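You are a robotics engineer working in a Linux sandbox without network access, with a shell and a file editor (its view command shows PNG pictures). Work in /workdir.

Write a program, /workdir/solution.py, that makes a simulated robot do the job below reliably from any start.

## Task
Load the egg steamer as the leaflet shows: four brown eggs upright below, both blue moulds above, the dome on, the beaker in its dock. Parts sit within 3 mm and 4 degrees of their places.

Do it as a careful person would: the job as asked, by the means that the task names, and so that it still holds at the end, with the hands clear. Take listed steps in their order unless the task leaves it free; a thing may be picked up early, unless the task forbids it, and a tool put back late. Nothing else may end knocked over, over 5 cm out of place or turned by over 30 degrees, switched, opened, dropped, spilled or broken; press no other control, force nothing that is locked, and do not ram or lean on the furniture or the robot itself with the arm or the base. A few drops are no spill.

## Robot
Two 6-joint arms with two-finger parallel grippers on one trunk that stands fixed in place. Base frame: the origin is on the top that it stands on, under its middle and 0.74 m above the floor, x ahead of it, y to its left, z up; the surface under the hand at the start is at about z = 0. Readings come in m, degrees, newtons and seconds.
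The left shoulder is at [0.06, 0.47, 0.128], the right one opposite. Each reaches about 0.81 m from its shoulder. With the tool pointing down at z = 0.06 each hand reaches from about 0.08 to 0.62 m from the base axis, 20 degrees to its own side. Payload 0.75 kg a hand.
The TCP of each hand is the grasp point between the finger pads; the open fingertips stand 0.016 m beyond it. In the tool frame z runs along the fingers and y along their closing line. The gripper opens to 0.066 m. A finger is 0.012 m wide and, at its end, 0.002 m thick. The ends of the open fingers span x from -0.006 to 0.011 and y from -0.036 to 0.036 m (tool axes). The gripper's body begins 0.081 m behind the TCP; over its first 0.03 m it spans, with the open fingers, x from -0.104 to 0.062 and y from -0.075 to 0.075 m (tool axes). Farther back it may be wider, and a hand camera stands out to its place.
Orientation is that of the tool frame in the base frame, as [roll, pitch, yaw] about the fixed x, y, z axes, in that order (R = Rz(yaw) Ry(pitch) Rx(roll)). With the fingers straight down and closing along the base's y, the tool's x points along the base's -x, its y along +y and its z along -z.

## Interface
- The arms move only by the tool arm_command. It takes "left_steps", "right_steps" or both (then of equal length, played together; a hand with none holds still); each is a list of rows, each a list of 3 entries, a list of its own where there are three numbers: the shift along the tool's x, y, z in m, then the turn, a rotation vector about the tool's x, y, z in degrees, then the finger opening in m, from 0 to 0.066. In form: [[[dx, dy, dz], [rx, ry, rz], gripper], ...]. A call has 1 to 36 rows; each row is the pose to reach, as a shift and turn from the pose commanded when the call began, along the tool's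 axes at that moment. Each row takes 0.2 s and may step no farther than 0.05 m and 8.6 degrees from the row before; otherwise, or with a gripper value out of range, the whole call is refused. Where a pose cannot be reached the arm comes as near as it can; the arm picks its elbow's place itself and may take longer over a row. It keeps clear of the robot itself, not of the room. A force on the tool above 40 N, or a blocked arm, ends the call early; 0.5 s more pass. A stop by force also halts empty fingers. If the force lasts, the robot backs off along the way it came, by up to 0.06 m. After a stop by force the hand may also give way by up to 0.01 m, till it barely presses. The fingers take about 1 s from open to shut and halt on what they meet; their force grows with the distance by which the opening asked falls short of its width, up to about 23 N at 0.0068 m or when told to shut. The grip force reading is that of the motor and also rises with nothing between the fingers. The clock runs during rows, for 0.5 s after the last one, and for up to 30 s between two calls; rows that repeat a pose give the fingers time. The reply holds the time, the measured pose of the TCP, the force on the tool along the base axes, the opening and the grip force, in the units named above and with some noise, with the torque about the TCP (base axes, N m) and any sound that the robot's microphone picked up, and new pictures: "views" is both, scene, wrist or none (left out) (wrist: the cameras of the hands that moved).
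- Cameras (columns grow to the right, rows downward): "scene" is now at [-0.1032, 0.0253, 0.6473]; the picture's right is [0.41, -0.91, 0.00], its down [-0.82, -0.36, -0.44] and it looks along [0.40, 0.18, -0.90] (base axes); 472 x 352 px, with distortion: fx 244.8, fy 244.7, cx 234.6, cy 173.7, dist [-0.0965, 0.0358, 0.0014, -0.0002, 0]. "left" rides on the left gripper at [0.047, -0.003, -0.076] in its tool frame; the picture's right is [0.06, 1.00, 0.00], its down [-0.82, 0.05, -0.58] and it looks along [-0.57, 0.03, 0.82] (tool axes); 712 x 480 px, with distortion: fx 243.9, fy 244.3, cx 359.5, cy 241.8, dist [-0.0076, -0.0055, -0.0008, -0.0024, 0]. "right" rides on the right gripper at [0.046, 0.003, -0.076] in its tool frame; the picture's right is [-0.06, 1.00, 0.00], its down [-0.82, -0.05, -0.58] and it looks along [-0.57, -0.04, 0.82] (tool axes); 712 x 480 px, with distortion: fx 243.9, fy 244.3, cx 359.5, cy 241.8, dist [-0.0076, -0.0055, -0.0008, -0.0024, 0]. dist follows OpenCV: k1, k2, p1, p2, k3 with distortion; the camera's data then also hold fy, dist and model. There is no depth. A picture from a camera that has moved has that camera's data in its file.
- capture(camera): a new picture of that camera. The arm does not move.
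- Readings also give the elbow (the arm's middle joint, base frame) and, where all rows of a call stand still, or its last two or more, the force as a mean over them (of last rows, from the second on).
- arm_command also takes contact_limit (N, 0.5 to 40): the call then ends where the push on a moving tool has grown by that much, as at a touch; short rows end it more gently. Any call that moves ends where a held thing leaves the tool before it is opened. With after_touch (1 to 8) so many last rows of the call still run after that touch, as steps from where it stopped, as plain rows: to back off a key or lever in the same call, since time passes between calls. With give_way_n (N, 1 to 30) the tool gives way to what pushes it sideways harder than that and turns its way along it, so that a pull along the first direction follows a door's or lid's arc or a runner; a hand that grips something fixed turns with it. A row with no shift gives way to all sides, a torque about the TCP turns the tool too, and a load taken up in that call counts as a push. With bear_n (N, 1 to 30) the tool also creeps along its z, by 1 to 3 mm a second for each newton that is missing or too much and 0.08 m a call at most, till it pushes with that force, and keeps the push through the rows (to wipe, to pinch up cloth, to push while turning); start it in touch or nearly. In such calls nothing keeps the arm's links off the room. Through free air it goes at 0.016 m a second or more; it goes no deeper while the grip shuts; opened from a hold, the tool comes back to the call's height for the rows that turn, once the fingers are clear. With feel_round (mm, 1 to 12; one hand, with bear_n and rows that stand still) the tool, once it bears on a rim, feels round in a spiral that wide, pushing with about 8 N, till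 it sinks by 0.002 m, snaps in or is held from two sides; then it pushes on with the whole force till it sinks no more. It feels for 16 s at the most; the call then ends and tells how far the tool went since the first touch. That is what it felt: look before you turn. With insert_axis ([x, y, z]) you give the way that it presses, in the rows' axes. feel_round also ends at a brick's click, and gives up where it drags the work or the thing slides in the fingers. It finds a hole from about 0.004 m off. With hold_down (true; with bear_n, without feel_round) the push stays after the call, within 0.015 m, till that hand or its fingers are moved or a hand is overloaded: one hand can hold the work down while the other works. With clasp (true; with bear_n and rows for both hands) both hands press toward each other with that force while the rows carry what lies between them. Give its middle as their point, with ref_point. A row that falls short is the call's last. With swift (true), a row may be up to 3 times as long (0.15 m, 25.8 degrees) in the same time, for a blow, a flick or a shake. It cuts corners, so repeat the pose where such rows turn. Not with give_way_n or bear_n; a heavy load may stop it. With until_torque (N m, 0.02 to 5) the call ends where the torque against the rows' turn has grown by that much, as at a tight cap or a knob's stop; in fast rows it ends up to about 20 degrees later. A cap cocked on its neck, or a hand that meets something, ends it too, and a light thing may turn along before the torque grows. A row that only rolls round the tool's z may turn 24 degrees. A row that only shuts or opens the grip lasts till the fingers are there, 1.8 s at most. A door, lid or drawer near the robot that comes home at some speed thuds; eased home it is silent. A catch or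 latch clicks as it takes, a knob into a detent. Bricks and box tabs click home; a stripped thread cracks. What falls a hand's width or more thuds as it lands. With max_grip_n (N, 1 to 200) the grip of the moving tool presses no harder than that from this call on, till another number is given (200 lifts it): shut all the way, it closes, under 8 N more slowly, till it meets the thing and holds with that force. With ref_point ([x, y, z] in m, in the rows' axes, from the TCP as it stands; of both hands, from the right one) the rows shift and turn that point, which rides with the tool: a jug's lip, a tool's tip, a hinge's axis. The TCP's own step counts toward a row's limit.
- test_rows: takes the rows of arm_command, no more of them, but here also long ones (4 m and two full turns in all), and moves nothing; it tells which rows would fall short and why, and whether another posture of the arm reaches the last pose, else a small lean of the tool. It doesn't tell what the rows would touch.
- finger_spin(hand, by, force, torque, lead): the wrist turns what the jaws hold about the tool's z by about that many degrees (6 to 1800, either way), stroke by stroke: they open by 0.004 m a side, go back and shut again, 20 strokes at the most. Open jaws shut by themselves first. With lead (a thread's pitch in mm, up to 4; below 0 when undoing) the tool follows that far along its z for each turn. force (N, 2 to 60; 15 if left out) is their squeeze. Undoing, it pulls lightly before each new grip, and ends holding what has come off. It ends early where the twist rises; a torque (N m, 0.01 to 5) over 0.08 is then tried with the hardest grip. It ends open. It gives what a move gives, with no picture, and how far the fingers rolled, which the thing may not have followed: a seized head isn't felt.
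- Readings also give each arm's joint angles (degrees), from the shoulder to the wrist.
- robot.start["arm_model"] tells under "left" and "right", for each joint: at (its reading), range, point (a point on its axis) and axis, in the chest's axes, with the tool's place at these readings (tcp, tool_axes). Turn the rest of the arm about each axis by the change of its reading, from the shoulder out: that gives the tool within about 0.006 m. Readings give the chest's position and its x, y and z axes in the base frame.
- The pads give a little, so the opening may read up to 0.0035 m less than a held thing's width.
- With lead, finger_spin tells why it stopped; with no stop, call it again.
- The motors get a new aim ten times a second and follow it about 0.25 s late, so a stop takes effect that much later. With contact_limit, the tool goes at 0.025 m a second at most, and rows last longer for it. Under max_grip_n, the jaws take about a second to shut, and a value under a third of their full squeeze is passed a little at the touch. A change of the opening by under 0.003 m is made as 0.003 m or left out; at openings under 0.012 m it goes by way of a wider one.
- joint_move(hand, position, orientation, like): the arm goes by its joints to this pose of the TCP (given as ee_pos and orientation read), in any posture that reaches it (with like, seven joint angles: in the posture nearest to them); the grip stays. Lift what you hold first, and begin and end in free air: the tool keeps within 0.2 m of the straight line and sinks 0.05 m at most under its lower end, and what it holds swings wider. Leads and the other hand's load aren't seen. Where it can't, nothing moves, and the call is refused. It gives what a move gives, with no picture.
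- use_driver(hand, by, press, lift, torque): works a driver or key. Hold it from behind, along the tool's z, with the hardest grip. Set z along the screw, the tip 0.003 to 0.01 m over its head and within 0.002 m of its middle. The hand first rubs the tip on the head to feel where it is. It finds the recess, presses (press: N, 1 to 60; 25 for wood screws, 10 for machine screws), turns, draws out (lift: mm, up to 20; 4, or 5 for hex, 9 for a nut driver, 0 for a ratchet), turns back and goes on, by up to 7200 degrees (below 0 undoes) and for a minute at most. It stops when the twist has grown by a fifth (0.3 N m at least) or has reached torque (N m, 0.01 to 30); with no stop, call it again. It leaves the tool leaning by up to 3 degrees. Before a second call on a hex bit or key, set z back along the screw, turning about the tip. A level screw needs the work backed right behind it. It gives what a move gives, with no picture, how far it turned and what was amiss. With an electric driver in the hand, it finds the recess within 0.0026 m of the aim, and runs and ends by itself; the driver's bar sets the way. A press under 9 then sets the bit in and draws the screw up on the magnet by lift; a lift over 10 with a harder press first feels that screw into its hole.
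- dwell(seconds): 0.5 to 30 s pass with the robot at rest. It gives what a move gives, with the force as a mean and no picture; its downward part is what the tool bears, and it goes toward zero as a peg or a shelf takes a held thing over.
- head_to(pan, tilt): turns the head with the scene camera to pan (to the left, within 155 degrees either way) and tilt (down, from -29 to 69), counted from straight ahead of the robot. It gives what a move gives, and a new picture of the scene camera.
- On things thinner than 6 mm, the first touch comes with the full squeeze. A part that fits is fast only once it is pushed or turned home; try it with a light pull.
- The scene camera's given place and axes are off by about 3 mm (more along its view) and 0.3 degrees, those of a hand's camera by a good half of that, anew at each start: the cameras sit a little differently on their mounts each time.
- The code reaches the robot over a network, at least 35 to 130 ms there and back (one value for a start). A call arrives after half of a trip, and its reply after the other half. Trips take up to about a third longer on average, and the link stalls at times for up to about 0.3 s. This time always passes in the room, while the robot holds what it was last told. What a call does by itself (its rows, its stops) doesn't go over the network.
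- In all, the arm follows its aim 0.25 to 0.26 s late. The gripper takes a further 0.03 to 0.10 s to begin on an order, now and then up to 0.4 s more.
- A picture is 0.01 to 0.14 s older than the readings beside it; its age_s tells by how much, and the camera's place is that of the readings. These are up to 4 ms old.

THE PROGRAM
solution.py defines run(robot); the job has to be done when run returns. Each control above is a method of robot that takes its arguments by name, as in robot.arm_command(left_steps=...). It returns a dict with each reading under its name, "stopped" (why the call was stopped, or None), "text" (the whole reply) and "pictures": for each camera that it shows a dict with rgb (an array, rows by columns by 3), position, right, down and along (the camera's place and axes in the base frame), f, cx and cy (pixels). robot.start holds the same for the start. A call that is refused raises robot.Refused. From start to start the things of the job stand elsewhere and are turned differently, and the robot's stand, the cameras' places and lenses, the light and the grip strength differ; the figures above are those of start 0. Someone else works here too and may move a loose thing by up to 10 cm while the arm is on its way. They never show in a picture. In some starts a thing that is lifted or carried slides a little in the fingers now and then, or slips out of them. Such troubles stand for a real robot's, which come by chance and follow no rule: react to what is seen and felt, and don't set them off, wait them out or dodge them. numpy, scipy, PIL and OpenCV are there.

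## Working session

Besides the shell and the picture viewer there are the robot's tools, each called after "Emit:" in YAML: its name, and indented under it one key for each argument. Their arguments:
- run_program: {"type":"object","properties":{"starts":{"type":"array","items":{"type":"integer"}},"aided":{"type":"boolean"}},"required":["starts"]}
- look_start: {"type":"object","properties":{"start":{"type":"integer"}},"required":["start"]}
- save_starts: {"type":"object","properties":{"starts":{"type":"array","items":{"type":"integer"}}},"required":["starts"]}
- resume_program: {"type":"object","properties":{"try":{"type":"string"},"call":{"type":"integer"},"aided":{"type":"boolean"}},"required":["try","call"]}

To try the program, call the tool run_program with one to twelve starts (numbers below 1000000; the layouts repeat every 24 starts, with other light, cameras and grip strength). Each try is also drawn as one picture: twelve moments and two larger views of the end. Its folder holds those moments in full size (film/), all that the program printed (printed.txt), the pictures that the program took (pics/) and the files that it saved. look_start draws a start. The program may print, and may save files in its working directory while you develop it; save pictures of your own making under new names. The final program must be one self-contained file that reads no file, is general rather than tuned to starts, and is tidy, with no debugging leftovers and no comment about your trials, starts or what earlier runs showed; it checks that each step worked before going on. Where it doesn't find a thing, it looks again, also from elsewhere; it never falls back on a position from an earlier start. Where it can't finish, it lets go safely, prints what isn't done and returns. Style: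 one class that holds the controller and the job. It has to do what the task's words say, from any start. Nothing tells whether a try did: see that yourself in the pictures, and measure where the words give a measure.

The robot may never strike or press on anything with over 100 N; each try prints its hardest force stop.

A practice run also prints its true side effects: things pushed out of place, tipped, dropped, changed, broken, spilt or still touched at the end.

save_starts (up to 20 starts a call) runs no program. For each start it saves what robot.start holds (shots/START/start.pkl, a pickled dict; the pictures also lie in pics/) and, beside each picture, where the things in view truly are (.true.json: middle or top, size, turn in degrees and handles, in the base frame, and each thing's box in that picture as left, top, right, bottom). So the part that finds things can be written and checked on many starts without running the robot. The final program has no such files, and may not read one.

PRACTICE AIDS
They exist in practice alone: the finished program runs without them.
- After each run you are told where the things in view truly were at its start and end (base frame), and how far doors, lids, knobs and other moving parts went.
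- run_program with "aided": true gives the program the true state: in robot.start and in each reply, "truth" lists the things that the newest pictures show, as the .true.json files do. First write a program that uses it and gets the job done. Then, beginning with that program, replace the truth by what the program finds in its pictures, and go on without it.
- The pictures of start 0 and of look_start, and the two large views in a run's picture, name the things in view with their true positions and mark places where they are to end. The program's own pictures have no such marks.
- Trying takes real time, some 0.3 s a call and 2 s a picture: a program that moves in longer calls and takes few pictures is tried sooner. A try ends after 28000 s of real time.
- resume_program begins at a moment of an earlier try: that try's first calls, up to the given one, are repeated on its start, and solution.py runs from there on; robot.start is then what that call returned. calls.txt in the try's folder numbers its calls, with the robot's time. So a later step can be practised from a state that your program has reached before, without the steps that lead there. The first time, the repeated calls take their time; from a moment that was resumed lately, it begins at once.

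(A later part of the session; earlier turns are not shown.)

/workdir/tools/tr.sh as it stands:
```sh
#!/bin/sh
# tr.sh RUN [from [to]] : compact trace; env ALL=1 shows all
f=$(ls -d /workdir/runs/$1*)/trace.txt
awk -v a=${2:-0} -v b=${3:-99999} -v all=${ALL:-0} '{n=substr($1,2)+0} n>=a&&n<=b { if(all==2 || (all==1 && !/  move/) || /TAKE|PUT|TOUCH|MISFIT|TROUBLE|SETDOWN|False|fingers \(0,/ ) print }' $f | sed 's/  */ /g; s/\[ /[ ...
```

```bash
cd /workdir; ALL=1 tools/tr.sh 019_start1 5 62 | sed 's/joints.*lean/lean/' | grep -v "search"; echo; ALL=1 tools/tr.sh 019_start3 5 36| grep -v search
```

```text
[6 t20] see l base True n381 m0.72 s4 [-1.9 -9.5 -0.2 -2.5 -1.8 0.5] 
[8 t26] see l base True n413 m0.70 s3 [-6.2 -0.4 -0.2 -0.6 0.7 -0.1] 
[10 t32] see l base True n411 m0.76 s0 [0.1 0.3 0. 0.1 -0.1 -0.1] 
[10 t32] CHOOSE pan left 1.87 cpu 0.0
[10 t32] TAKE left pan [239.3 439.5 0.] lean 0
[12 t36] see l pan True n110 m0.24 s28 n99 m0.52 s26 [-33.9 32.6 4.4 0.3 0.8 -0.2] | true [267. 400. 10.] tilt 0 est-true [1.8 8.9 -0.5]
[14 t41] see l base False n25 m0.19 s8 [-4.1 5.5 -1.1 0.1 0.1 -0.1] 
[14 t41] see l pan True n152 m0.43 s28 n152 m0.47 s3 [0.8 6.8 -1.6 0.1 -0.3 -0.2] | true [267. 400. 10.] tilt 0 est-true [1.6 1.9 -0.5]
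[16 t45] fingers (0, 200) gap 0.0021 32.7
[18 t46] see l pan* True n125 m0.59 s8 n112 m0.59 s3 [2.5 3.8 -7.2 0.5 -5.8 -0.4] | true [266. 401. 40.] tilt 0 est-true [0.3 1.9 -8.]
[18 t46] PUT left pan 0 0.015 effort 1.41 joints [-22.5 2.5 119.1 -5.5 55.1 -29.5]
[20 t53] see l base True n186 m0.74 s1 [0.8 -0.5 -0.4 -0.2 -0.2 -0.1] 
[20 t53] see l pan* True n125 m0.50 s4 n119 m0.57 s1 [-0.5 2.3 0. 0.3 -0.8 -0.3] | true [380. 168. 94.] tilt 5 est-true [-3.6 -3.9 -3.1]
[22 t56] see l base True n104 m0.41 s7 n104 m0.41 s6 [-1.1 -0.4 -0.5 -0. 0.7 0.3] 
[22 t56] see l pan* True n121 m0.58 s1 n97 m0.64 s0 [-0. 2.5 0.3 -0.1 -0.4 -0.1] | true [383. 270. 80.] tilt 6 est-true [-4.6 -4.9 -3.7]
[26 t61] TOUCH 9.8
[27 t61] see l base True n95 m0.45 s2 n86 m0.49 s5 [-0. -0.7 -0.1 -0.5 -0.4 -0.5] 
[27 t61] see l pan* True n125 m0.38 s4 n128 m0.54 s3 [-1. -0.2 1.5 -8.6 1.8 0.6] | true [383. 269. 67.] tilt 13 est-true [-6.6 -6. -4.7]
[27 t61] MISFIT pan* [2.4 12. 9.1 0.2] [-1.3 0.6 12.1 -8.9 1.9] | true [383. 269. 67.] tilt 13 est-true [-6.6 -6. -4.7]
[29 t62] see l base True n92 m0.45 s3 n92 m0.47 s4 [-0.9 -0.3 -0.1 -0.1 0.6 0.3] 
[29 t62] see l pan* True n143 m0.56 s4 n146 m0.58 s1 [0.6 -0.8 -2.1 -1.7 -0.3 0.8] | true [386. 271. 73.] tilt 6 est-true [-7.4 -5.9 -3.5]
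[34 t69] TOUCH 5.3
[35 t69] see l base True n119 m0.49 s2 n121 m0.49 s1 [0. -0.1 -0.6 -0.2 0. 0.2] 
[35 t69] see l pan* True n134 m0.37 s3 n162 m0.56 s11 [-1.7 -2.6 -6.5 -15.4 3.9 1.2] | true [386. 268. 60.] tilt 18 est-true [-7.2 -6.5 -11.1]
[35 t69] MISFIT pan* [3. 1.4 16.1 0.3] [-3.6 -2.4 -1.1 -15.6 4.] | true [386. 268. 60.] tilt 18 est-true [-7.2 -6.5 -11.1]
[37 t71] see l base True n108 m0.57 s4 n108 m0.59 s2 [-0.5 1.4 -0.3 -0. 0.5 0.3] 
[37 t71] see l pan* True n161 m0.55 s0 n162 m0.59 s2 [-0.4 0.8 -1.5 -2.3 1.5 1.4] | true [391. 272. 80.] tilt 3 est-true [-10.2 -6.6 -9.1]
[39 t74] TOUCH 8.5
[40 t74] see l base True n161 m0.60 s3 [-0.2 -0. 0. -0.4 0. 0.1] 
[40 t74] see l pan* True n161 m0.46 s7 n164 m0.61 s6 [0.2 -0.3 -1.7 -6.2 2.1 1.8] | true [388. 272. 68.] tilt 6 est-true [-11.1 -6.5 -11.4]
[40 t74] MISFIT pan* [2. 6.3 6.3 1.7] [0.8 0.7 6.4 -6. 1.8] | true [388. 272. 68.] tilt 6 est-true [-11.1 -6.5 -11.4]
[42 t76] see l base True n93 m0.60 s1 [-0.1 0.4 -0.2 0. 0. 0.1] 
[42 t76] see l pan* True n164 m0.55 s1 n164 m0.54 s0 [0.1 0.4 -0.3 -0.8 0.6 0.1] | true [392. 271. 82.] tilt 0 est-true [-12.6 -5. -10.4]
[46 t81] TOUCH 5.1
[47 t81] see l base True n196 m0.59 s4 n196 m0.61 s2 [-0.2 0. 0.5 -0.4 0. 0.] 
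[47 t81] see l pan* True n163 m0.56 s16 n168 m0.58 s1 [-0. -1.9 -1.4 -7. 0.7 0.1] | true [394. 269. 66.] tilt 6 est-true [-13.2 -4.6 -12.2]
[47 t81] MISFIT pan* [2.2 3.5 6.9 0.1] [-0.9 -3.2 3.6 -6.9 0.6] | true [394. 269. 66.] tilt 6 est-true [-13.2 -4.6 -12.2]
[49 t83] see l base True n60 m0.51 s4 n61 m0.52 s3 [-0.6 1.1 -0.2 -0. 0.6 0.1] 
[49 t83] see l pan* True n168 m0.56 s3 n168 m0.55 s0 [0.1 0.6 0.1 -0.6 -0.1 -0.2] | true [394. 271. 83.] tilt 0 est-true [-16.2 -4.6 -11.6]
[54 t89] TOUCH 2.3
[55 t89] see l base True n201 m0.60 s4 [-0.2 0.1 0.3 -0.4 -0.2 -0.] 
[55 t89] see l pan* True n169 m0.38 s7 n172 m0.57 s2 [-0.2 -4.2 -0.5 -9.2 0. 0.2] | true [396. 272. 64.] tilt 8 est-true [-13.2 -5.5 -12.3]
[55 t89] MISFIT pan* [4.5 1.4 9. 0.3] [0.8 -5.9 1.6 -9. -0.] | true [396. 272. 64.] tilt 8 est-true [-13.2 -5.5 -12.3]
[57 t91] see l base True n48 m0.52 s1 n48 m0.55 s1 [-0.1 0.9 -0.4 -0.1 0.2 0.3] 
[57 t91] see l pan* True n171 m0.57 s1 n172 m0.57 s0 [0.1 0.3 0.1 -0.7 0.2 -0.1] | true [393. 271. 81.] tilt 0 est-true [-15.2 -5.1 -9.8]
[59 t94] TOUCH 9.1
[60 t94] see l base True n125 m0.70 s3 [0.1 -0. 0.1 -0.4 -0.2 0.] 
[60 t94] see l pan* True n171 m0.59 s4 n173 m0.59 s0 [-0.1 -0.7 -0.1 -1.8 0. 0.] | true [393. 269. 70.] tilt 1 est-true [-15.4 -5.1 -10.9]
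[60 t94] MISFIT pan* [1.5 8.9 1.3 0.] [-1.2 0.7 8.9 -1.3 0.2] | true [393. 269. 70.] tilt 1 est-true [-15.4 -5.1 -10.9]
[61 t96] TROUBLE the pan doesn't go in

[5 t10] CHOOSE pan left 2.88 cpu 0.0
[7 t24] see l base True n371 m0.72 s1 [-6.8 8.5 1.5 1.2 1.5 1.4] 
[9 t30] see l base True n385 m0.72 s1 [0.4 0. -0.6 -0.2 0.3 -0.2] 
[11 t36] see l base True n390 m0.62 s0 [-0.3 -0.1 -0.4 -0.1 0.1 0.1] 
[11 t36] CHOOSE pan left 1.88 cpu 0.0
[11 t36] TAKE left pan [255.3 329.7 0.] joints [-21.9 -12. 145.8 0. 46.1 -20.6] lean 0
[13 t39] see l pan True n147 m0.78 s1 [-0.1 1.2 1.5 -0.3 0. 0.4] | true [253. 328. 10.] tilt 0 est-true [0.3 2.2 -0.5]
[15 t41] see l pan True n145 m0.64 s1 [0.3 -0.3 0.2 0.2 0.2 -0.] | true [253. 328. 10.] tilt 0 est-true [-0.2 2.8 -0.5]
[17 t44] fingers (0, 200) gap 0.002 33.6
[19 t46] see l pan* True n102 m0.86 s1 [-0.5 0.4 -0.8 0.1 0.3 0.3] | true [252. 327. 38.] tilt 0 est-true [-0.6 3.1 -0.4]
[19 t46] PUT left pan 0 0.015 effort 1.19 joints [-36.9 18.3 96.4 0.3 65.5 -34.]
[21 t51] see l base True n336 m0.75 s1 [-0. -0.7 -0.3 -0.1 -0. 0.1] 
[21 t51] see l pan* True n103 m0.83 s1 [-0. -0. -0.5 -0.1 -0.1 0.] | true [390. -8. 121.] tilt 1 est-true [4.5 3.9 0.3]
[23 t54] see l base False n92 m0.37 s5 n92 m0.37 s2 [-0.4 0.7 0.3 -0.4 0.3 -0.4] 
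[23 t54] see l pan* True n102 m0.83 s0 [-0. -0. -0.3 -0. -0. 0.] | true [391. 150. 75.] tilt 1 est-true [2.2 3.9 -0.8]
[25 t56] see l base True n212 m0.71 s0 [0.3 0.4 -0.3 0. -0.2 -0.] 
[25 t56] see l pan* True n103 m0.79 s0 [-0.1 0. -0.2 0. 0.1 0.] | true [391. 50. 105.] tilt 1 est-true [3.4 3.7 0.5]
[25 t56] TROUBLE the base was hard to see
[26 t56] PUT left pan 0 0.015 effort 1.16 joints [-36.9 18.4 96.1 0.2 65.6 -33.9]
[28 t59] see l base True n336 m0.76 s0 [-0. -0.3 0.2 -0.1 -0. -0.] 
[28 t59] see l pan* True n102 m0.84 s0 [-0.1 0. -0.2 0.1 0.1 0.] | true [390. -9. 119.] tilt 1 est-true [5.2 3.2 0.7]
[30 t62] see l base False n87 m0.36 s1 n87 m0.36 s1 [0.4 0.3 -0.2 -0.2 -0.2 -0.] 
[30 t62] see l pan* True n102 m0.86 s0 [-0. -0.1 -0.1 -0.1 0. 0.] | true [393. 151. 75.] tilt 1 est-true [2.9 3.9 -0.3]
[32 t65] see l base True n353 m0.75 s0 [0. -0.1 -0.1 -0.1 -0. 0.] 
[32 t65] see l pan* True n102 m0.84 s0 [-0.1 0. -0.2 0. 0.1 0.] | true [390. -8. 134.] tilt 1 est-true [5.1 3.1 0.1]
[32 t65] TROUBLE the base was hard to see
[33 t65] PUT left pan 0 0.015 effort 1.15 joints [-37. 18.4 96.1 0.3 65.7 -34.]
[35 t68] see l base True n327 m0.76 s0 [0.2 0. 0.1 -0. -0.1 0.] 
[35 t68] see l pan* True n102 m0.84 s0 [-0.1 0. -0.1 0.1 0.1 0.] | true [390. -8. 117.] tilt 1 est-true [4.4 2.9 -0.3]
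```

```bash
cd /workdir && wc -l dev/src/* && cat dev/build.sh
```

```text
  190 dev/src/p1_geometry.py
  246 dev/src/p2_shapes.py
  268 dev/src/p3_vision.py
  557 dev/src/p4_job.py
  310 dev/src/p5_job.py
 1571 total
#!/bin/sh
# dev/sol.py = clean program; solution.py = with dev logging unless "final"
cd /workdir; cat dev/src/p*.py > dev/sol.py
if [ "$1" = final ]; then cp dev/sol.py solution.py; else cat dev/sol.py dev/devlog.py > solution.py; fi
```

```bash
cd /workdir && cat dev/src/p4_job.py
```

```text
# ---------------------------------------------------------------------------- the job's figures

# Errors of an arm: joint offsets, sag for each N m, the camera's mount; then their deviations.
OFFSET, SAG, MOUNT, ARM_ERRORS = slice(0, 6), slice(6, 12), slice(12, 18), 18
ARM_DOUBT = np.r_[np.array([1.2, 1.2, 1.2, 2, 2, 2, 0.01, 0.1, 0.15, 0.6, 0.6, 0.6]) * DEG,
                  np.full(3, 1.3 * MM), np.full(3, 0.2 * DEG)]
SCENE = slice(2 * ARM_ERRORS, 2 * ARM_ERRORS + 6)
SCENE_DOUBT = np.r_[3 * MM, 3 * MM, 5 * MM, np.full(3, 0.35 * DEG)]

# How far the joints' aims lead their readings: for each N m of weight, for friction, and for friction with each N m.
LAG = np.array([[0, 0.1, 0.1, 0.3, 0.3, 0.3], [0.16, 0.28, 0.18, 0.17, 0.19, 0.13], [0, 0.04, 0.04, 0.04, 0.04, 0]]) * DEG
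LAG_DOUBT = np.r_[np.zeros(6), 0.35 * LAG.ravel()]

ROW_SHIFT, ROW_TURN = 0.035, 7 * DEG
WIDE_OPEN, LEAST_OPEN = 0.066, 0.0122
GOOD_MATCH, POOR_MATCH = 0.6, 0.4
LANDMARKS = ("base", "rack", "tier", "holder")
TRIES = 8
RELAY_EFFORT, DROP_EFFORT = 4.5, 0.05 / MM
TOUCH = 2.2 * MM
ASIDE = np.array([(0, 0), (0, 0), (1, 1), (-1, -1), (1, -1), (-1, 1)]) * 1.1 * MM

# What is looked for, in this order: how many there are, and the least score that counts as a find.
SOUGHT = {"leaflet": (1, 0.25), "base": (1, 0.38), "holder": (1, 0.25), "rack": (1, 0.27), "dome": (1, 0.42),
          "tier": (1, 0.3), "pan": (1, 0.36), "egg": (4, 0.45), "mould": (2, 0.35), "beaker": (1, 0.2)}


def easiest(ways):
    return min(ways, key=lambda way: way.effort)


def grip(height, depth, width, slack, force, pitches, tilt=2.5, press=2.5):
    """How a part is held: at what height, how far beyond the TCP, its width there, the slack of the open fingers,
    the squeeze (N) and the hand's pitches. The limits are those of its misfit in the seat."""
    return Record(point=np.array([0, 0, height * MM]), depth=depth * MM, width=width * MM, slack=slack * MM, force=force,
                  release=(width + slack / 3) * MM, press=press * MM, pitches=np.array(pitches) * DEG,
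                  limits=np.array([3.2 * MM, 2.8 * MM, tilt * DEG, 3.5 * DEG]))


GRIPS = {
    "pan": grip(15, 11.5, 2.7, 10, 200, (0,)),
    "rack": grip(43, 5, 16, 20, 200, (0, 10, 20, 30, -10, -20)),
    "egg": grip(30, 9, 43, 19, 13, (0, 12, 24, 36, -12, -24), tilt=6, press=0),
    "tier": grip(78, 4, 13, 20, 200, (0, 10, 20, 30, 40, -10)),
    "mould": grip(27, 6, 48, 17, 6, (0, 12, 24, 36, -12, -24), tilt=3.5),
    "dome": grip(59, 7, 28, 20, 200, (0, 10, 20, 30, -10, -20)),
    "beaker": grip(54, 9, 35.5, 20, 8, (0, 10, 20, 30, 40, 50, -10, -20, -30, -40), tilt=4),
}


def step(kind, host, places, height, entry, drops=(0,)):
    """A part goes to one of these places on its host, which guides it from the entry's height on.

    Where the hand has no room to follow it all the way down, it slides the last bit, one of the drops, by itself.
    """
    return Record(kind=kind, host=host, seats=frame([(x * MM, y * MM, height * MM) for x, y in places]),
                  entry=entry * MM, drops=np.array(drops) * MM)


STEPS = [step("pan", "base", [(0, 0)], 28.3, 22, drops=[15]), step("rack", "base", [(0, 0)], 50.4, 10),
         step("egg", "rack", RACK_HOLES, -12.3, 8), step("tier", "base", [(0, 0)], 54.4, 7),
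         step("mould", "tier", TIER_RINGS, 55.8, 5), step("dome", "tier", [(0, 0)], 55.8, 7),
         step("beaker", "base", [DOCK], 8, 20, drops=[0, 6, 12])]


# ---------------------------------------------------------------------------- controller and job

class SteamerLoader:
    """A step that goes wrong raises RuntimeError; the job then looks round and tries it afresh."""

    def __init__(self, robot):
        self.robot = robot
        self.errors = np.zeros(SCENE.stop)
        self.doubt = np.diag(np.r_[ARM_DOUBT, ARM_DOUBT, SCENE_DOUBT] ** 2)
        self.things = []
        self.overview = None
        self.arms = [self.new_arm(name, index) for index, name in enumerate(("left", "right"))]
        self.note(robot.start)
        for arm in self.arms:
            self.forget_aim(arm)
            arm.mount = inverse(arm.read_pose) @ camera_as_read(robot.start["pictures"][arm.name])
        for kind, (count, _) in SOUGHT.items():
            for _ in range(count):
                self.add_thing(kind)

    def new_arm(self, name, index):
        links = links_of(self.robot.start["arm_model"][name], np.array(self.robot.start["chest position"]))
        return Record(name=name, links=links, slot=slice(index * ARM_ERRORS, (index + 1) * ARM_ERRORS), joints=None,
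                      held=None, calibrated=False, opening=WIDE_OPEN, squeeze=200, lag=LAG, lag_doubt=np.diag(LAG_DOUBT ** 2),
                      rest=frame(links.shoulder * [0, 1, 0] + (0.25, 0, 0.27)) @ pointing(0))

    # ------------------------------------------------------------------------ what is known

    def note(self, reply):
        """Take in the readings of a reply. The farther a joint turns, the less its old offset holds."""
        for arm in self.arms:
            if arm.name + "_ee_pos" in reply:
                rotation = Rotation.from_euler("xyz", reply[arm.name + "_orientation"], degrees=True).as_matrix()
                arm.read_pose = frame(reply[arm.name + "_ee_pos"], rotation)
                arm.gap = reply[arm.name + "_finger_gap"]
                joints = joints_for(arm.links, arm.read_pose)
                if arm.joints is not None:
                    index = np.arange(6) + arm.slot.start
                    self.doubt[index, index] += (0.1 * DEG) ** 2 * abs(joints - arm.joints)
                arm.joints = joints
        return reply

    def load(self, arm):
        return arm.held.model.mass if arm.held else 0.0

    def tool_pose(self, arm, joints=None, errors=None):
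        """Where the tool truly is at these readings."""
        joints = arm.joints if joints is None else joints
        errors = (self.errors if errors is None else errors)[..., arm.slot]
        torques = weight_torques(arm.links, joints, self.load(arm))
        return chain(arm.links, joints + errors[..., OFFSET] + errors[..., SAG] * torques).tool

    def readings_for(self, arm, poses):
        """The joint readings at which the tool truly has these poses."""
        aims = poses
        for _ in range(3):
            aims = aims @ inverse(self.tool_pose(arm, joints_for(arm.links, aims))) @ poses
        return joints_for(arm.links, aims)

    def camera_pose(self, view, errors=None):
        errors = self.errors if errors is None else errors
        if view.arm is None:
            return view.as_read @ pose_of(errors[..., SCENE])
        return self.tool_pose(view.arm, view.joints, errors) @ view.arm.mount @ pose_of(errors[..., view.arm.slot][..., MOUNT])

    def place_of(self, thing, errors=None):
        return self.tool_pose(thing.holder, errors=errors) @ thing.pose if thing.holder else thing.pose

    def of_kind(self, kind):
        return [thing for thing in self.things if thing.kind == kind and not thing.lost]

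    def add_thing(self, kind):
        slot = slice(len(self.doubt), len(self.doubt) + 6)
        self.doubt = np.pad(self.doubt, (0, 6))
        self.things.append(Record(kind=kind, model=SHAPES[kind], slot=slot, pose=frame((9, 9, 0)), holder=None, seat=None,
                                  lost=True, fresh=True, doubtful=False, misfits=0))

    def riders(self, thing):
        """The parts that go along when this thing is moved."""
        return [other for other in self.things if thing.kind == "base" and other.seat is not None]

    def lose(self, thing):
        """A seated part counts as lost together with the base, and is found again with it."""
        if thing.seat is not None:
            thing = next(other for other in self.things if other.kind == "base")
        for other in [thing] + self.riders(thing):
            other.lost = True

    def assume(self, thing, pose, doubt):
        """Forget what was known of a thing's pose and begin again from this one."""
        thing.pose, thing.lost = pose, False
        self.doubt[thing.slot] = self.doubt[:, thing.slot] = 0
        self.doubt[thing.slot, thing.slot] = doubt

    # ------------------------------------------------------------------------ looking

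    def look(self, arm=None):
        """A new view from a hand's camera or the scene camera, with the robot's own bodies masked."""
        name = arm.name if arm else "scene"
        picture = self.robot.capture(camera=name)["pictures"][name]
        view = view_of(picture)
        view.arm, view.as_read = arm, camera_as_read(picture)
        if arm:
            view.joints = arm.joints = joints_for(arm.links, view.as_read @ inverse(arm.mount))
        into_camera = inverse(self.camera_pose(view))
        for other in self.arms:
            bodies = [moved(self.tool_pose(other), points) for points in hand_bodies(other.gap)]
            if other is arm:
                bodies = bodies[:2]
            else:
                limbs = chain(other.links, other.joints)
                cube = grid((-0.03, 0.03), (-0.03, 0.03), (-0.03, 0.03))
                bodies += [np.vstack([limbs.elbow + cube, end + cube]) for end in (limbs.wrist, other.links.shoulder)]
            mask_bodies(view, [moved(into_camera, points) for points in bodies], 7 if arm else 2)
        return view

    def blockers(self, thing, pose, eye):
        """The other things that may stand between an eye and a thing at this pose."""
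        found = []
        for other in self.things:
            if other is not thing and not other.lost:
                place = self.place_of(other)
                sight, offset = eye - pose[:3, 3], place[:3, 3] - pose[:3, 3]
                aside = length(offset - np.clip(offset @ sight / (sight @ sight), 0, 1) * sight)
                if aside < thing.model.radius + other.model.radius + other.model.height:
                    found.append((inverse(place) @ pose, other.model.blocks))
        return found + [(inverse(other.pose) @ thing.pose, other.model.blocks) for other in self.riders(thing) if other.lost]

    def relation(self, view, thing):
        """A thing's pose in the camera's frame, and how it changes with all that the filter keeps."""
        errors = self.errors + NUDGE * np.vstack([np.zeros(len(self.errors)), np.eye(len(self.errors))])
        poses = inverse(self.camera_pose(view, errors)) @ self.place_of(thing, errors)
        slopes = np.zeros((6, len(self.doubt)))
        slopes[:, :len(self.errors)] = twist_of(inverse(poses[0]) @ poses[1:]).T / NUDGE
        slopes[:, thing.slot] = np.eye(6)
        return poses[0], slopes

    def fit(self, view, thing, slack=0.0):
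        """Fit a thing to a view, allowing for the filter's doubt and this much more."""
        guess, slopes = self.relation(view, thing)
        camera, place = self.camera_pose(view), self.place_of(thing)
        doubt = slopes @ self.doubt @ slopes.T + fit_bias(view, thing.model, guess) + slack
        sway = np.sqrt(np.trace(doubt[:3, :3]) + np.trace(doubt[3:, 3:]) * thing.model.radius ** 2)
        wide = sway * view.focal[0] / length(guess[:3, 3]) > 2.5
        fit = best_fit(view, thing.model, guess, doubt, self.blockers(thing, place, camera[:3, 3]), wide)
        if fit:
            fit.slack = slack
        return fit

    def absorb(self, view, thing, fit):
        """Update the filter with a fit."""
        self.doubt[thing.slot, thing.slot] += fit.slack
        noise = np.eye(len(fit.pulls)) + fit.slopes @ fit_bias(view, thing.model, fit.pose) @ fit.slopes.T
        errors, poses = self.errors, [other.pose for other in self.things]
        change = np.zeros(len(self.doubt))
        for _ in range(2):
            guess, slopes = self.relation(view, thing)
            slopes = fit.slopes @ slopes
            surprise = fit.pulls - fit.slopes @ twist_of(inverse(fit.pose) @ guess) + slopes @ change
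            gain = np.linalg.solve(slopes @ self.doubt @ slopes.T + noise, slopes @ self.doubt).T
            change = gain @ surprise
            self.errors = errors + change[:len(errors)]
            for other, pose in zip(self.things, poses):
                other.pose = pose @ pose_of(change[other.slot])
        kept = np.eye(len(self.doubt)) - gain @ slopes
        self.doubt = kept @ self.doubt @ kept.T + gain @ noise @ gain.T

    def measure(self, view, thing, slack=None):
        """True if the thing shows where it was expected or within the slack, False if not, None if it is hidden."""
        fit = self.fit(view, thing)
        if fit is None or fit.count < 20:
            return None
        if slack is not None and (fit.match < GOOD_MATCH or fit.strain > 12):
            wider = self.fit(view, thing, slack)
            if wider and wider.count >= 20 and wider.match - 0.004 * wider.strain > fit.match - 0.004 * fit.strain + 0.08:
                fit = wider
        if fit.match < POOR_MATCH or fit.strain > 60:
            return False
        self.absorb(view, thing, fit)
        return True

    def settle_turn(self, view, thing):
        """From afar a thing's quarter turns look alike. Pick the right one in a view from close by."""
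        pose, matches = thing.pose, []
        quarters = spin(np.arange(0, max(thing.model.period - DEG, DEG), np.pi / 2))
        for quarter in quarters:
            thing.pose = pose @ quarter
            fit = self.fit(view, thing, self.slack_of(thing))
            matches.append(fit.match * fit.count ** 0.3 if fit else 0.0)
        thing.pose, thing.fresh = pose, False
        if np.argmax(matches):
            self.assume(thing, pose @ quarters[np.argmax(matches)], spread(5, 6, 0.1, 0.1))

    def slack_of(self, thing):
        """How a thing may have shifted since it was last seen: in the fingers, or on what it stands on."""
        if thing.holder:
            return seen_from(thing.pose, np.diag(np.r_[4 * MM, 1 * MM, 5 * MM, 3 * DEG, 8 * DEG, 3 * DEG] ** 2))
        if thing.pose[Z, 3] > 5 * MM:
            return seen_from(frame((0, 0, -thing.model.height / 2)), spread(3, 4, 7, 7))
        upright = frame(thing.pose[:3, 3])
        return seen_from(inverse(upright) @ thing.pose, spread(8, 7, 0.01, 0.01))

    def study(self, arm, *subjects):
        """Look with a hand's camera and measure the subjects and the large things near by. Tells how each subject did."""
        view = self.look(arm)
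        eye = self.camera_pose(view)[:3, 3]
        for thing in self.things:
            if (thing.kind in LANDMARKS and not (thing.lost or thing.fresh) and length(self.place_of(thing)[:3, 3] - eye) < 0.35
                    and not any(thing is subject for subject in subjects)):
                self.measure(view, thing)
        for thing in subjects:
            if thing.fresh:
                self.settle_turn(view, thing)
        return [self.measure(view, thing, self.slack_of(thing)) for thing in subjects]

    def vacant(self, spots, thing, room=0.008):
        """Whether these spots on the table have so much room from all other things."""
< truncated lines 283-309 >
...ame(self.footing(thing, pose[:3, 3]), about(Z, heading(pose)))

    def search(self, view, thing):
        """Look for a thing all over the table. Near its last place less is asked of a find, as parts may cover it."""
        last = thing.pose
        finds = [(score * (1.6 if length(pose[:2, 3] - last[:2, 3]) < 0.12 else 1), pose) for score, pose in self.candidates(view, thing)]
        score, pose = max(finds, key=lambda find: find[0], default=(0, None))
        if score > SOUGHT[thing.kind][1]:
            self.assume(thing, pose, spread(5, 6 if thing.model.period else 0.1, 0.1, 0.1))
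            thing.fresh = True
            for rider in self.riders(thing):
                self.assume(rider, pose @ inverse(last) @ rider.pose, spread(5, 6, 1, 0.5))

    def review(self, view):
        """Check the loose things against a view, and search it for those that are lost."""
        loose = [thing for thing in self.things if not thing.holder and thing.seat is None]
        for thing in loose:
            if not thing.lost and thing.kind != "leaflet" and self.measure(view, thing) is False:
                self.lose(thing)
        for thing in loose:
            if thing.lost:
                self.search(view, thing)

    def look_round(self):
        """Review the table; while something is missing, again with the arms aside and then through the hands' cameras."""
        def lookouts():
            yield None
            for arm in self.arms:
                self.park(arm)
            yield None
            for arm in self.arms:
                for x, share in ((0.3, 0.6), (0.17, 0.35), (0.15, 1.1), (0.42, 0.9)):
                    if not arm.held:
                        self.travel(arm, frame((x, share * arm.links.shoulder[Y], 0.25)) @ pointing(0))
                        yield arm
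                self.park(arm)

        for arm in lookouts():
            view = self.look(arm)
            self.overview = self.overview if arm else view
            self.review(view)
            if not any(thing.lost for thing in self.things):
                return

    def bare_spots(self, thing):
        """Upright poses, well apart, at which the last overview shows room to set a thing down."""
        view, room = self.overview, thing.model.radius + 0.012
        camera = self.camera_pose(view)
        spots = grid(np.arange(0.06, 0.5, 0.01), np.arange(-0.15, 0.65, 0.01), [0])
        for other in self.arms:
            spots = spots[length(spots[:, :2] - other.links.shoulder[:2]) > 0.12 + room]
        spots = spots[self.vacant(spots, thing, room)]
        pixels = project(view, moved(inverse(camera) @ frame(spots), np.vstack([ring(disc(r / MM), 0) for r in (room / 2, room)]) * MM))
        plain = (colour_maps(view, camera)["table"][cells(view, pixels)] > 0.3) | ~in_sight(view, pixels)
        spots = spots[plain.mean(-1) > 0.9]
        ranks = sum(self.vacant(spots, thing, room + more).astype(float) for more in (0.01, 0.02, 0.03))
        chosen = []
        while len(spots) and ranks.max() >= 0:
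            chosen.append(spots[ranks.argmax()])
            ranks[length(spots - chosen[-1]) < 0.06] = -1
        return list(frame(np.reshape(chosen, (-1, 3)), about(Z, heading(self.place_of(thing)))))

    # ------------------------------------------------------------------------ room to move

    def reachable(self, arm, poses):
        joints = joints_for(arm.links, poses)
        span = length(poses[..., :3, 3] - arm.links.hand * poses[..., :3, Z] - arm.links.shoulder)
        within = (joints > arm.links.limits[:, 0] + 7 * DEG) & (joints < arm.links.limits[:, 1] - 7 * DEG)
        return within.all(-1) & (span < REACH + MM) & (joints[..., 4] > 14 * DEG) & (abs(joints[..., 3]) < 100 * DEG)

    def clearance(self, arm, poses, gap, apart=(), cargo=False):
        """The least room round the hand, the arm and, with cargo, the held thing at each of these tool poses."""
        points, extra = hand_points(gap)
        if cargo and arm.held:
            skin = moved(arm.held.pose, arm.held.model.skin)
            points, extra = np.vstack([points, skin]), np.r_[extra, np.zeros(len(skin))]
        limbs = chain(arm.links, joints_for(arm.links, poses))
        forearm = limbs.wrist[:, None] + np.linspace(0, 1, 9)[:, None] * (limbs.elbow - limbs.wrist)[:, None]
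        points, extra = np.concatenate([moved(poses, points), forearm], 1), np.r_[extra, np.full(9, 0.04)]
        obstacles = [(np.eye(4), MAST)] + [(frame(other.links.shoulder * [1, 1, 0]), TURRET) for other in self.arms]
        obstacles += [(thing.pose, thing.model.blocks) for thing in self.things
                      if not thing.lost and not thing.holder and not any(thing is other for other in apart)]
        room = np.minimum(points[..., Z], 0.05 + extra)
        for pose, blocks in obstacles:
            local = moved(inverse(pose), points)
            low = np.r_[(blocks[:, :2] - blocks[:, 2:4]).min(0), blocks[:, 5].min()] - 0.09
            high = np.r_[(blocks[:, :2] + blocks[:, 2:4]).max(0), blocks[:, 6].max()] + 0.09
            near = (length(np.maximum(np.maximum(low - local, local - high) + 0.09, 0)) < room)
            room[near] = np.minimum(room[near], distance_from(blocks, local[near]))
        return (room - extra).min(-1)

    def effort(self, arm, poses, gap, apart=(), rise=0.03):
        """How awkward it is to work at each of these tool poses and to come down to it; infinite if it can't be done."""
        flat = poses.reshape(-1, 4, 4)
        efforts = np.full(len(flat), np.inf)
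        able = self.reachable(arm, flat) & self.reachable(arm, raised(flat, rise)) & (flat[:, Z, Z] < -0.45)
        if able.any():
            room = np.minimum(self.clearance(arm, flat[able], gap, apart), self.clearance(arm, raised(flat[able], rise), gap, apart))
            joints = joints_for(arm.links, flat[able])
            span = length(chain(arm.links, joints).wrist - arm.links.shoulder)
            efforts[able] = (np.where(room > 1.5 * MM, 2 * np.maximum(1 - room / 0.012, 0) ** 2, np.inf)
                             + np.maximum(span - 0.54, 0) / 0.04 + np.maximum(30 * DEG - joints[:, 4], 0) / (15 * DEG)
                             + 0.15 * joints[:, 5] ** 2 + 0.5 * joints[:, 3] ** 2)
        return efforts.reshape(poses.shape[:-2])

    def paths(self, arm, start, goal):
        """Ways from one tool pose to another: up, across and down, the lowest and most direct first."""
        swing = heading(goal @ inverse(start))
        rest = twist_of(inverse(spin(swing) @ start) @ goal) * [0, 0, 0, 1, 1, 1]
        sideways = unit(np.cross((0, 0, 1), (goal - start)[:3, 3]))
        options = itertools.product((0, 0.02, 0.04, 0.07, 0.11, 0.16), (0, 0.04, -0.04, 0.09, -0.09, 0.16, -0.16), (True, False))
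        for extra, bulge, level in sorted(options, key=lambda option: option[0] + 0.7 * abs(option[1])):
            heights = extra + (np.full(2, max(start[Z, 3], goal[Z, 3])) if level else np.r_[start[Z, 3], goal[Z, 3]])
            up, down = (upward(end, height - end[Z, 3]) for end, height in zip((start, goal), heights))
            for turn in (swing, swing - np.sign(swing) * 2 * np.pi)[:1 + (abs(swing) > 45 * DEG)]:
                run = length(goal[:3, 3] - start[:3, 3]) + 2 * abs(bulge)
                shares = np.linspace(0, 1, 2 + int(max(run / 0.015, abs(turn) / (6 * DEG), length(rest) / (6 * DEG))))[:, None]
                across = spin(turn * shares[:, 0]) @ start @ pose_of(shares * rest)
                across[:, :3, 3] = ((1 - shares) * up[-1, :3, 3] + shares * down[-1, :3, 3]
                                    + 4 * shares * (1 - shares) * bulge * sideways)
                yield within_reach(arm.links, np.concatenate([up, across, down[::-1]]))

    def route(self, arm, goal):
        """A path to the goal with room all the way, or else the best one that is nowhere tighter than at its ends."""
        start = self.tool_pose(arm)
        gap = max(arm.gap, arm.opening)
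        ends = self.clearance(arm, np.stack([start, goal]), gap, cargo=True)
        best = -0.02, None
        for path in self.paths(arm, start, goal):
            joints = joints_for(arm.links, path)
            margins = np.minimum(joints - arm.links.limits[:, 0], arm.links.limits[:, 1] - joints)
            if margins.min() < 2 * DEG or abs(np.diff(joints, axis=0)).max() > 35 * DEG:
                continue
            from_ends = length(path[:, None, :3, 3] - [start[:3, 3], goal[:3, 3]])
            wanted = np.minimum((ends - 2 * MM + 0.25 * np.maximum(from_ends - 0.02, 0)).min(1), 0.02)
            for stride in (6, 1):
                room = self.clearance(arm, path[::stride], gap, cargo=True)
                shortfall = (room - wanted[::stride]).min()
                if shortfall <= best[0] or room.min() < min(ends.min() - 3 * MM, 5 * MM):
                    break
            else:
                best = shortfall, path
                if shortfall > 0:
                    break
        if best[1] is None:
            raise RuntimeError(f"no clear way for the {arm.name} hand")
        return best[1]

    # ------------------------------------------------------------------------ moving

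    def lag_terms(self, arm, joints, side):
        """What the joints' lag grows with. Side is the way that each joint last turned, or 0."""
        torques = weight_torques(arm.links, joints, self.load(arm))
        return np.stack([-torques, side, side * abs(torques)])

    def forget_aim(self, arm):
        """The commanded pose isn't read, so it is guessed at the start and after a stop."""
        arm.aim = chain(arm.links, arm.joints + (arm.lag * self.lag_terms(arm, arm.joints, np.zeros(6))).sum(0)).tool
        arm.lag_doubt[:6, :6] += seen_from(inverse(arm.aim), spread(4, 0.7))

    def learn_lag(self, arm, side):
        """Correct the commanded pose and the lag by how far the joints that turned ended behind their aims."""
        aims = joints_for(arm.links, NUDGES @ arm.aim)
        response = (aims[1:] - aims[0]).T / NUDGE
        terms = self.lag_terms(arm, arm.joints, side)
        scatter = seen_from(inverse(arm.aim), spread(0.6, 0.15))
        arm.lag_doubt[:6, :6] += 0.05 * scatter
        slopes = np.hstack([-response, *map(np.diag, terms)])
        noise = response @ scatter @ response.T + np.diag(np.where(side, 0.08 * DEG, 0.6 * DEG) ** 2)
        surprise = aims[0] - arm.joints - (arm.lag * terms).sum(0)
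        if surprise @ np.linalg.solve(slopes @ arm.lag_doubt @ slopes.T + noise, surprise) > 40:
            arm.lag_doubt[:6, :6] += 100 * scatter
        gain = np.linalg.solve(slopes @ arm.lag_doubt @ slopes.T + noise, slopes @ arm.lag_doubt).T
        change = gain @ surprise
        arm.aim, arm.lag = pose_of(change[:6]) @ arm.aim, arm.lag + change[6:].reshape(LAG.shape)
        arm.lag_doubt -= gain @ slopes @ arm.lag_doubt

    def command(self, arm, aims):
        """Send these commanded tool poses as rows."""
        for first in range(0, len(aims), 36):
            part = np.array(aims[first:first + 36])
            rows = [[twist[:3].tolist(), (twist[3:] / DEG).tolist(), arm.opening] for twist in twist_of(inverse(arm.aim) @ part)]
            reply = self.note(self.robot.arm_command(**{arm.name + "_steps": rows}, views="none", max_grip_n=arm.squeeze))
            arm.aim = part[-1]
            if reply["stopped"]:
                self.forget_aim(arm)
                raise RuntimeError(f"the {arm.name} arm was stopped: {reply['stopped']}")

    def follow(self, arm, path, pace=ROW_SHIFT, free=True):
        """Lead the tool along true poses, aiming ahead of the joints by their lag. In free air, learn that lag."""
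        joints = np.vstack([arm.joints, self.readings_for(arm, np.array(path))])
        tools = chain(arm.links, joints).tool
        steps = twist_of(inverse(tools[:-1]) @ tools[1:])
        run = np.r_[0, np.cumsum(np.maximum(length(steps[:, :3]) / pace, length(steps[:, 3:]) / ROW_TURN) + 1e-6)]
        shares = np.linspace(0, 1, 2 + int(1.4 * run[-1]))[1:]
        shares -= 0.4 * np.sin(2 * np.pi * shares) / (2 * np.pi)
        aims, reached, turned, side = [arm.aim], arm.joints, arm.joints, np.zeros(6)
        for here in np.stack([np.interp(shares * run[-1], run, column) for column in joints.T], -1):
            turning = abs(here - reached) > 0.06 * DEG
            turned = np.where(turning & (side * (here - reached) < 0), reached, turned)
            side, reached = np.where(turning, np.sign(here - reached), side), np.where(turning, here, reached)
            aim = chain(arm.links, here + (arm.lag * self.lag_terms(arm, here, side)).sum(0)).tool
            twist = twist_of(inverse(aims[-1]) @ aim)
            count = 1 + int(max(length(twist[:3]) / 0.048, length(twist[3:]) / (8.3 * DEG)))
            aims += list(aims[-1] @ pose_of(np.arange(1, count + 1)[:, None] / count * twist))
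        self.command(arm, aims[1:] + aims[-1:])
        if free:
            self.learn_lag(arm, side * (side * (arm.joints - turned) > 0.2 * DEG))

    def travel(self, arm, goal):
        self.follow(arm, self.route(arm, goal))

    def glide(self, arm, goal, pace=0.012, free=True):
        """Go straight to a pose near by."""
        start = self.tool_pose(arm)
        twist = twist_of(inverse(start) @ goal)
        self.follow(arm, start @ pose_of(np.linspace(0, 1, 2 + int(length(twist[:3]) / 0.01))[1:, None] * twist), pace, free)

    def settle(self, arm, goal, tolerance, point=np.eye(4)):
        """Go to a pose near by, and correct till a point that rides with the tool is within the tolerance sideways."""
        for _ in range(3):
            self.glide(arm, goal)
            miss = twist_of(inverse(goal @ point) @ self.tool_pose(arm) @ point)
            shift = (goal @ point)[:3, :3] @ miss[:3]
            if length(shift[:2]) < tolerance and abs(shift[Z]) < 2 * tolerance and length(miss[3:]) < tolerance / 0.07:
                return

    def touch_down(self, arm, goal):
        """Lower the tool to the goal in short stages, but stop at a touch. Tells how far above the goal it ended."""
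        while True:
            left = max(self.tool_pose(arm)[Z, 3] - goal[Z, 3] - 5.5 * MM, 0.0)
            left *= left > 1.5 * MM
            self.glide(arm, raised(goal, left), 0.004, free=False)
            short = self.tool_pose(arm)[Z, 3] - goal[Z, 3]
            if not left or short - left > TOUCH:
                return short

    def rise(self, arm, height):
        """Go straight up, as far as the arm reaches."""
        self.follow(arm, within_reach(arm.links, upward(self.tool_pose(arm), height)), 0.015)

    def set_fingers(self, arm, opening, squeeze=200):
        arm.opening, arm.squeeze = float(min(opening, WIDE_OPEN)), squeeze
        self.command(arm, [arm.aim] * 3)

    def park(self, arm):
        if length(self.tool_pose(arm)[:3, 3] - arm.rest[:3, 3]) > 0.05:
            self.travel(arm, arm.rest)
```

```bash
cd /workdir && sed -n 280,312p dev/src/p4_job.py
```

```text
    def vacant(self, spots, thing, room=0.008):
        """Whether these spots on the table have so much room from all other things."""
        free = block_distances(MAST[:1], spots[:, None])[:, 0] > room - 0.008
        for other in self.things:
            if other is not thing and not other.lost and not other.holder:
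                if (other.kind, thing.kind) != ("holder", "egg") or not thing.lost:
                    free &= block_distances(other.model.blocks, moved(inverse(other.pose), spots)[:, None]).min(-1) > room
        return free

    def footing(self, thing, spot):
        """Where a thing's foot is at this spot: on the table or, for an egg in the holder, a little above it."""
        cradled = thing.kind == "egg" and any(abs(moved(inverse(holder.pose), spot[None])[0, :2]).max() < HOLDER[X] * MM
                                              for holder in self.of_kind("holder"))
        return np.r_[spot[:2], 3 * MM * cradled]

    def candidates(self, view, thing):
        """Poses on the table at which a view may show the thing, each with a score."""
        camera = self.camera_pose(view)
        spacing = 0.005 if thing.model.radius < 0.05 else 0.01
        spots = grid(np.arange(-0.04, 0.68, spacing), np.arange(-0.36, 0.78, spacing), [0])
        if thing.kind == "leaflet":
            spots = spots[(spots[:, X] > 0.4) & (spots[:, Y] > -0.1)]
        doubt = spread(5, 6 if thing.model.period else 0.3, 0.5, 0.3)
        for pose in colour_candidates(view, camera, thing.model, spots[self.vacant(spots, thing)], 3):
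            fit = best_fit(view, thing.model, inverse(camera) @ pose, doubt, self.blockers(thing, pose, camera[:3, 3]), True)
            if fit and fit.count >= 20 and self.vacant((camera @ fit.pose)[None, :3, 3], thing):
                pose = camera @ fit.pose
                score = fit.match * colour_scores(view, camera, thing.model, pose)
                yield score, frame(self.footing(thing, pose[:3, 3]), about(Z, heading(pose)))

    def search(self, view, thing):
        """Look for a thing all over the table. Near its last place less is asked of a find, as parts may cover it."""
```

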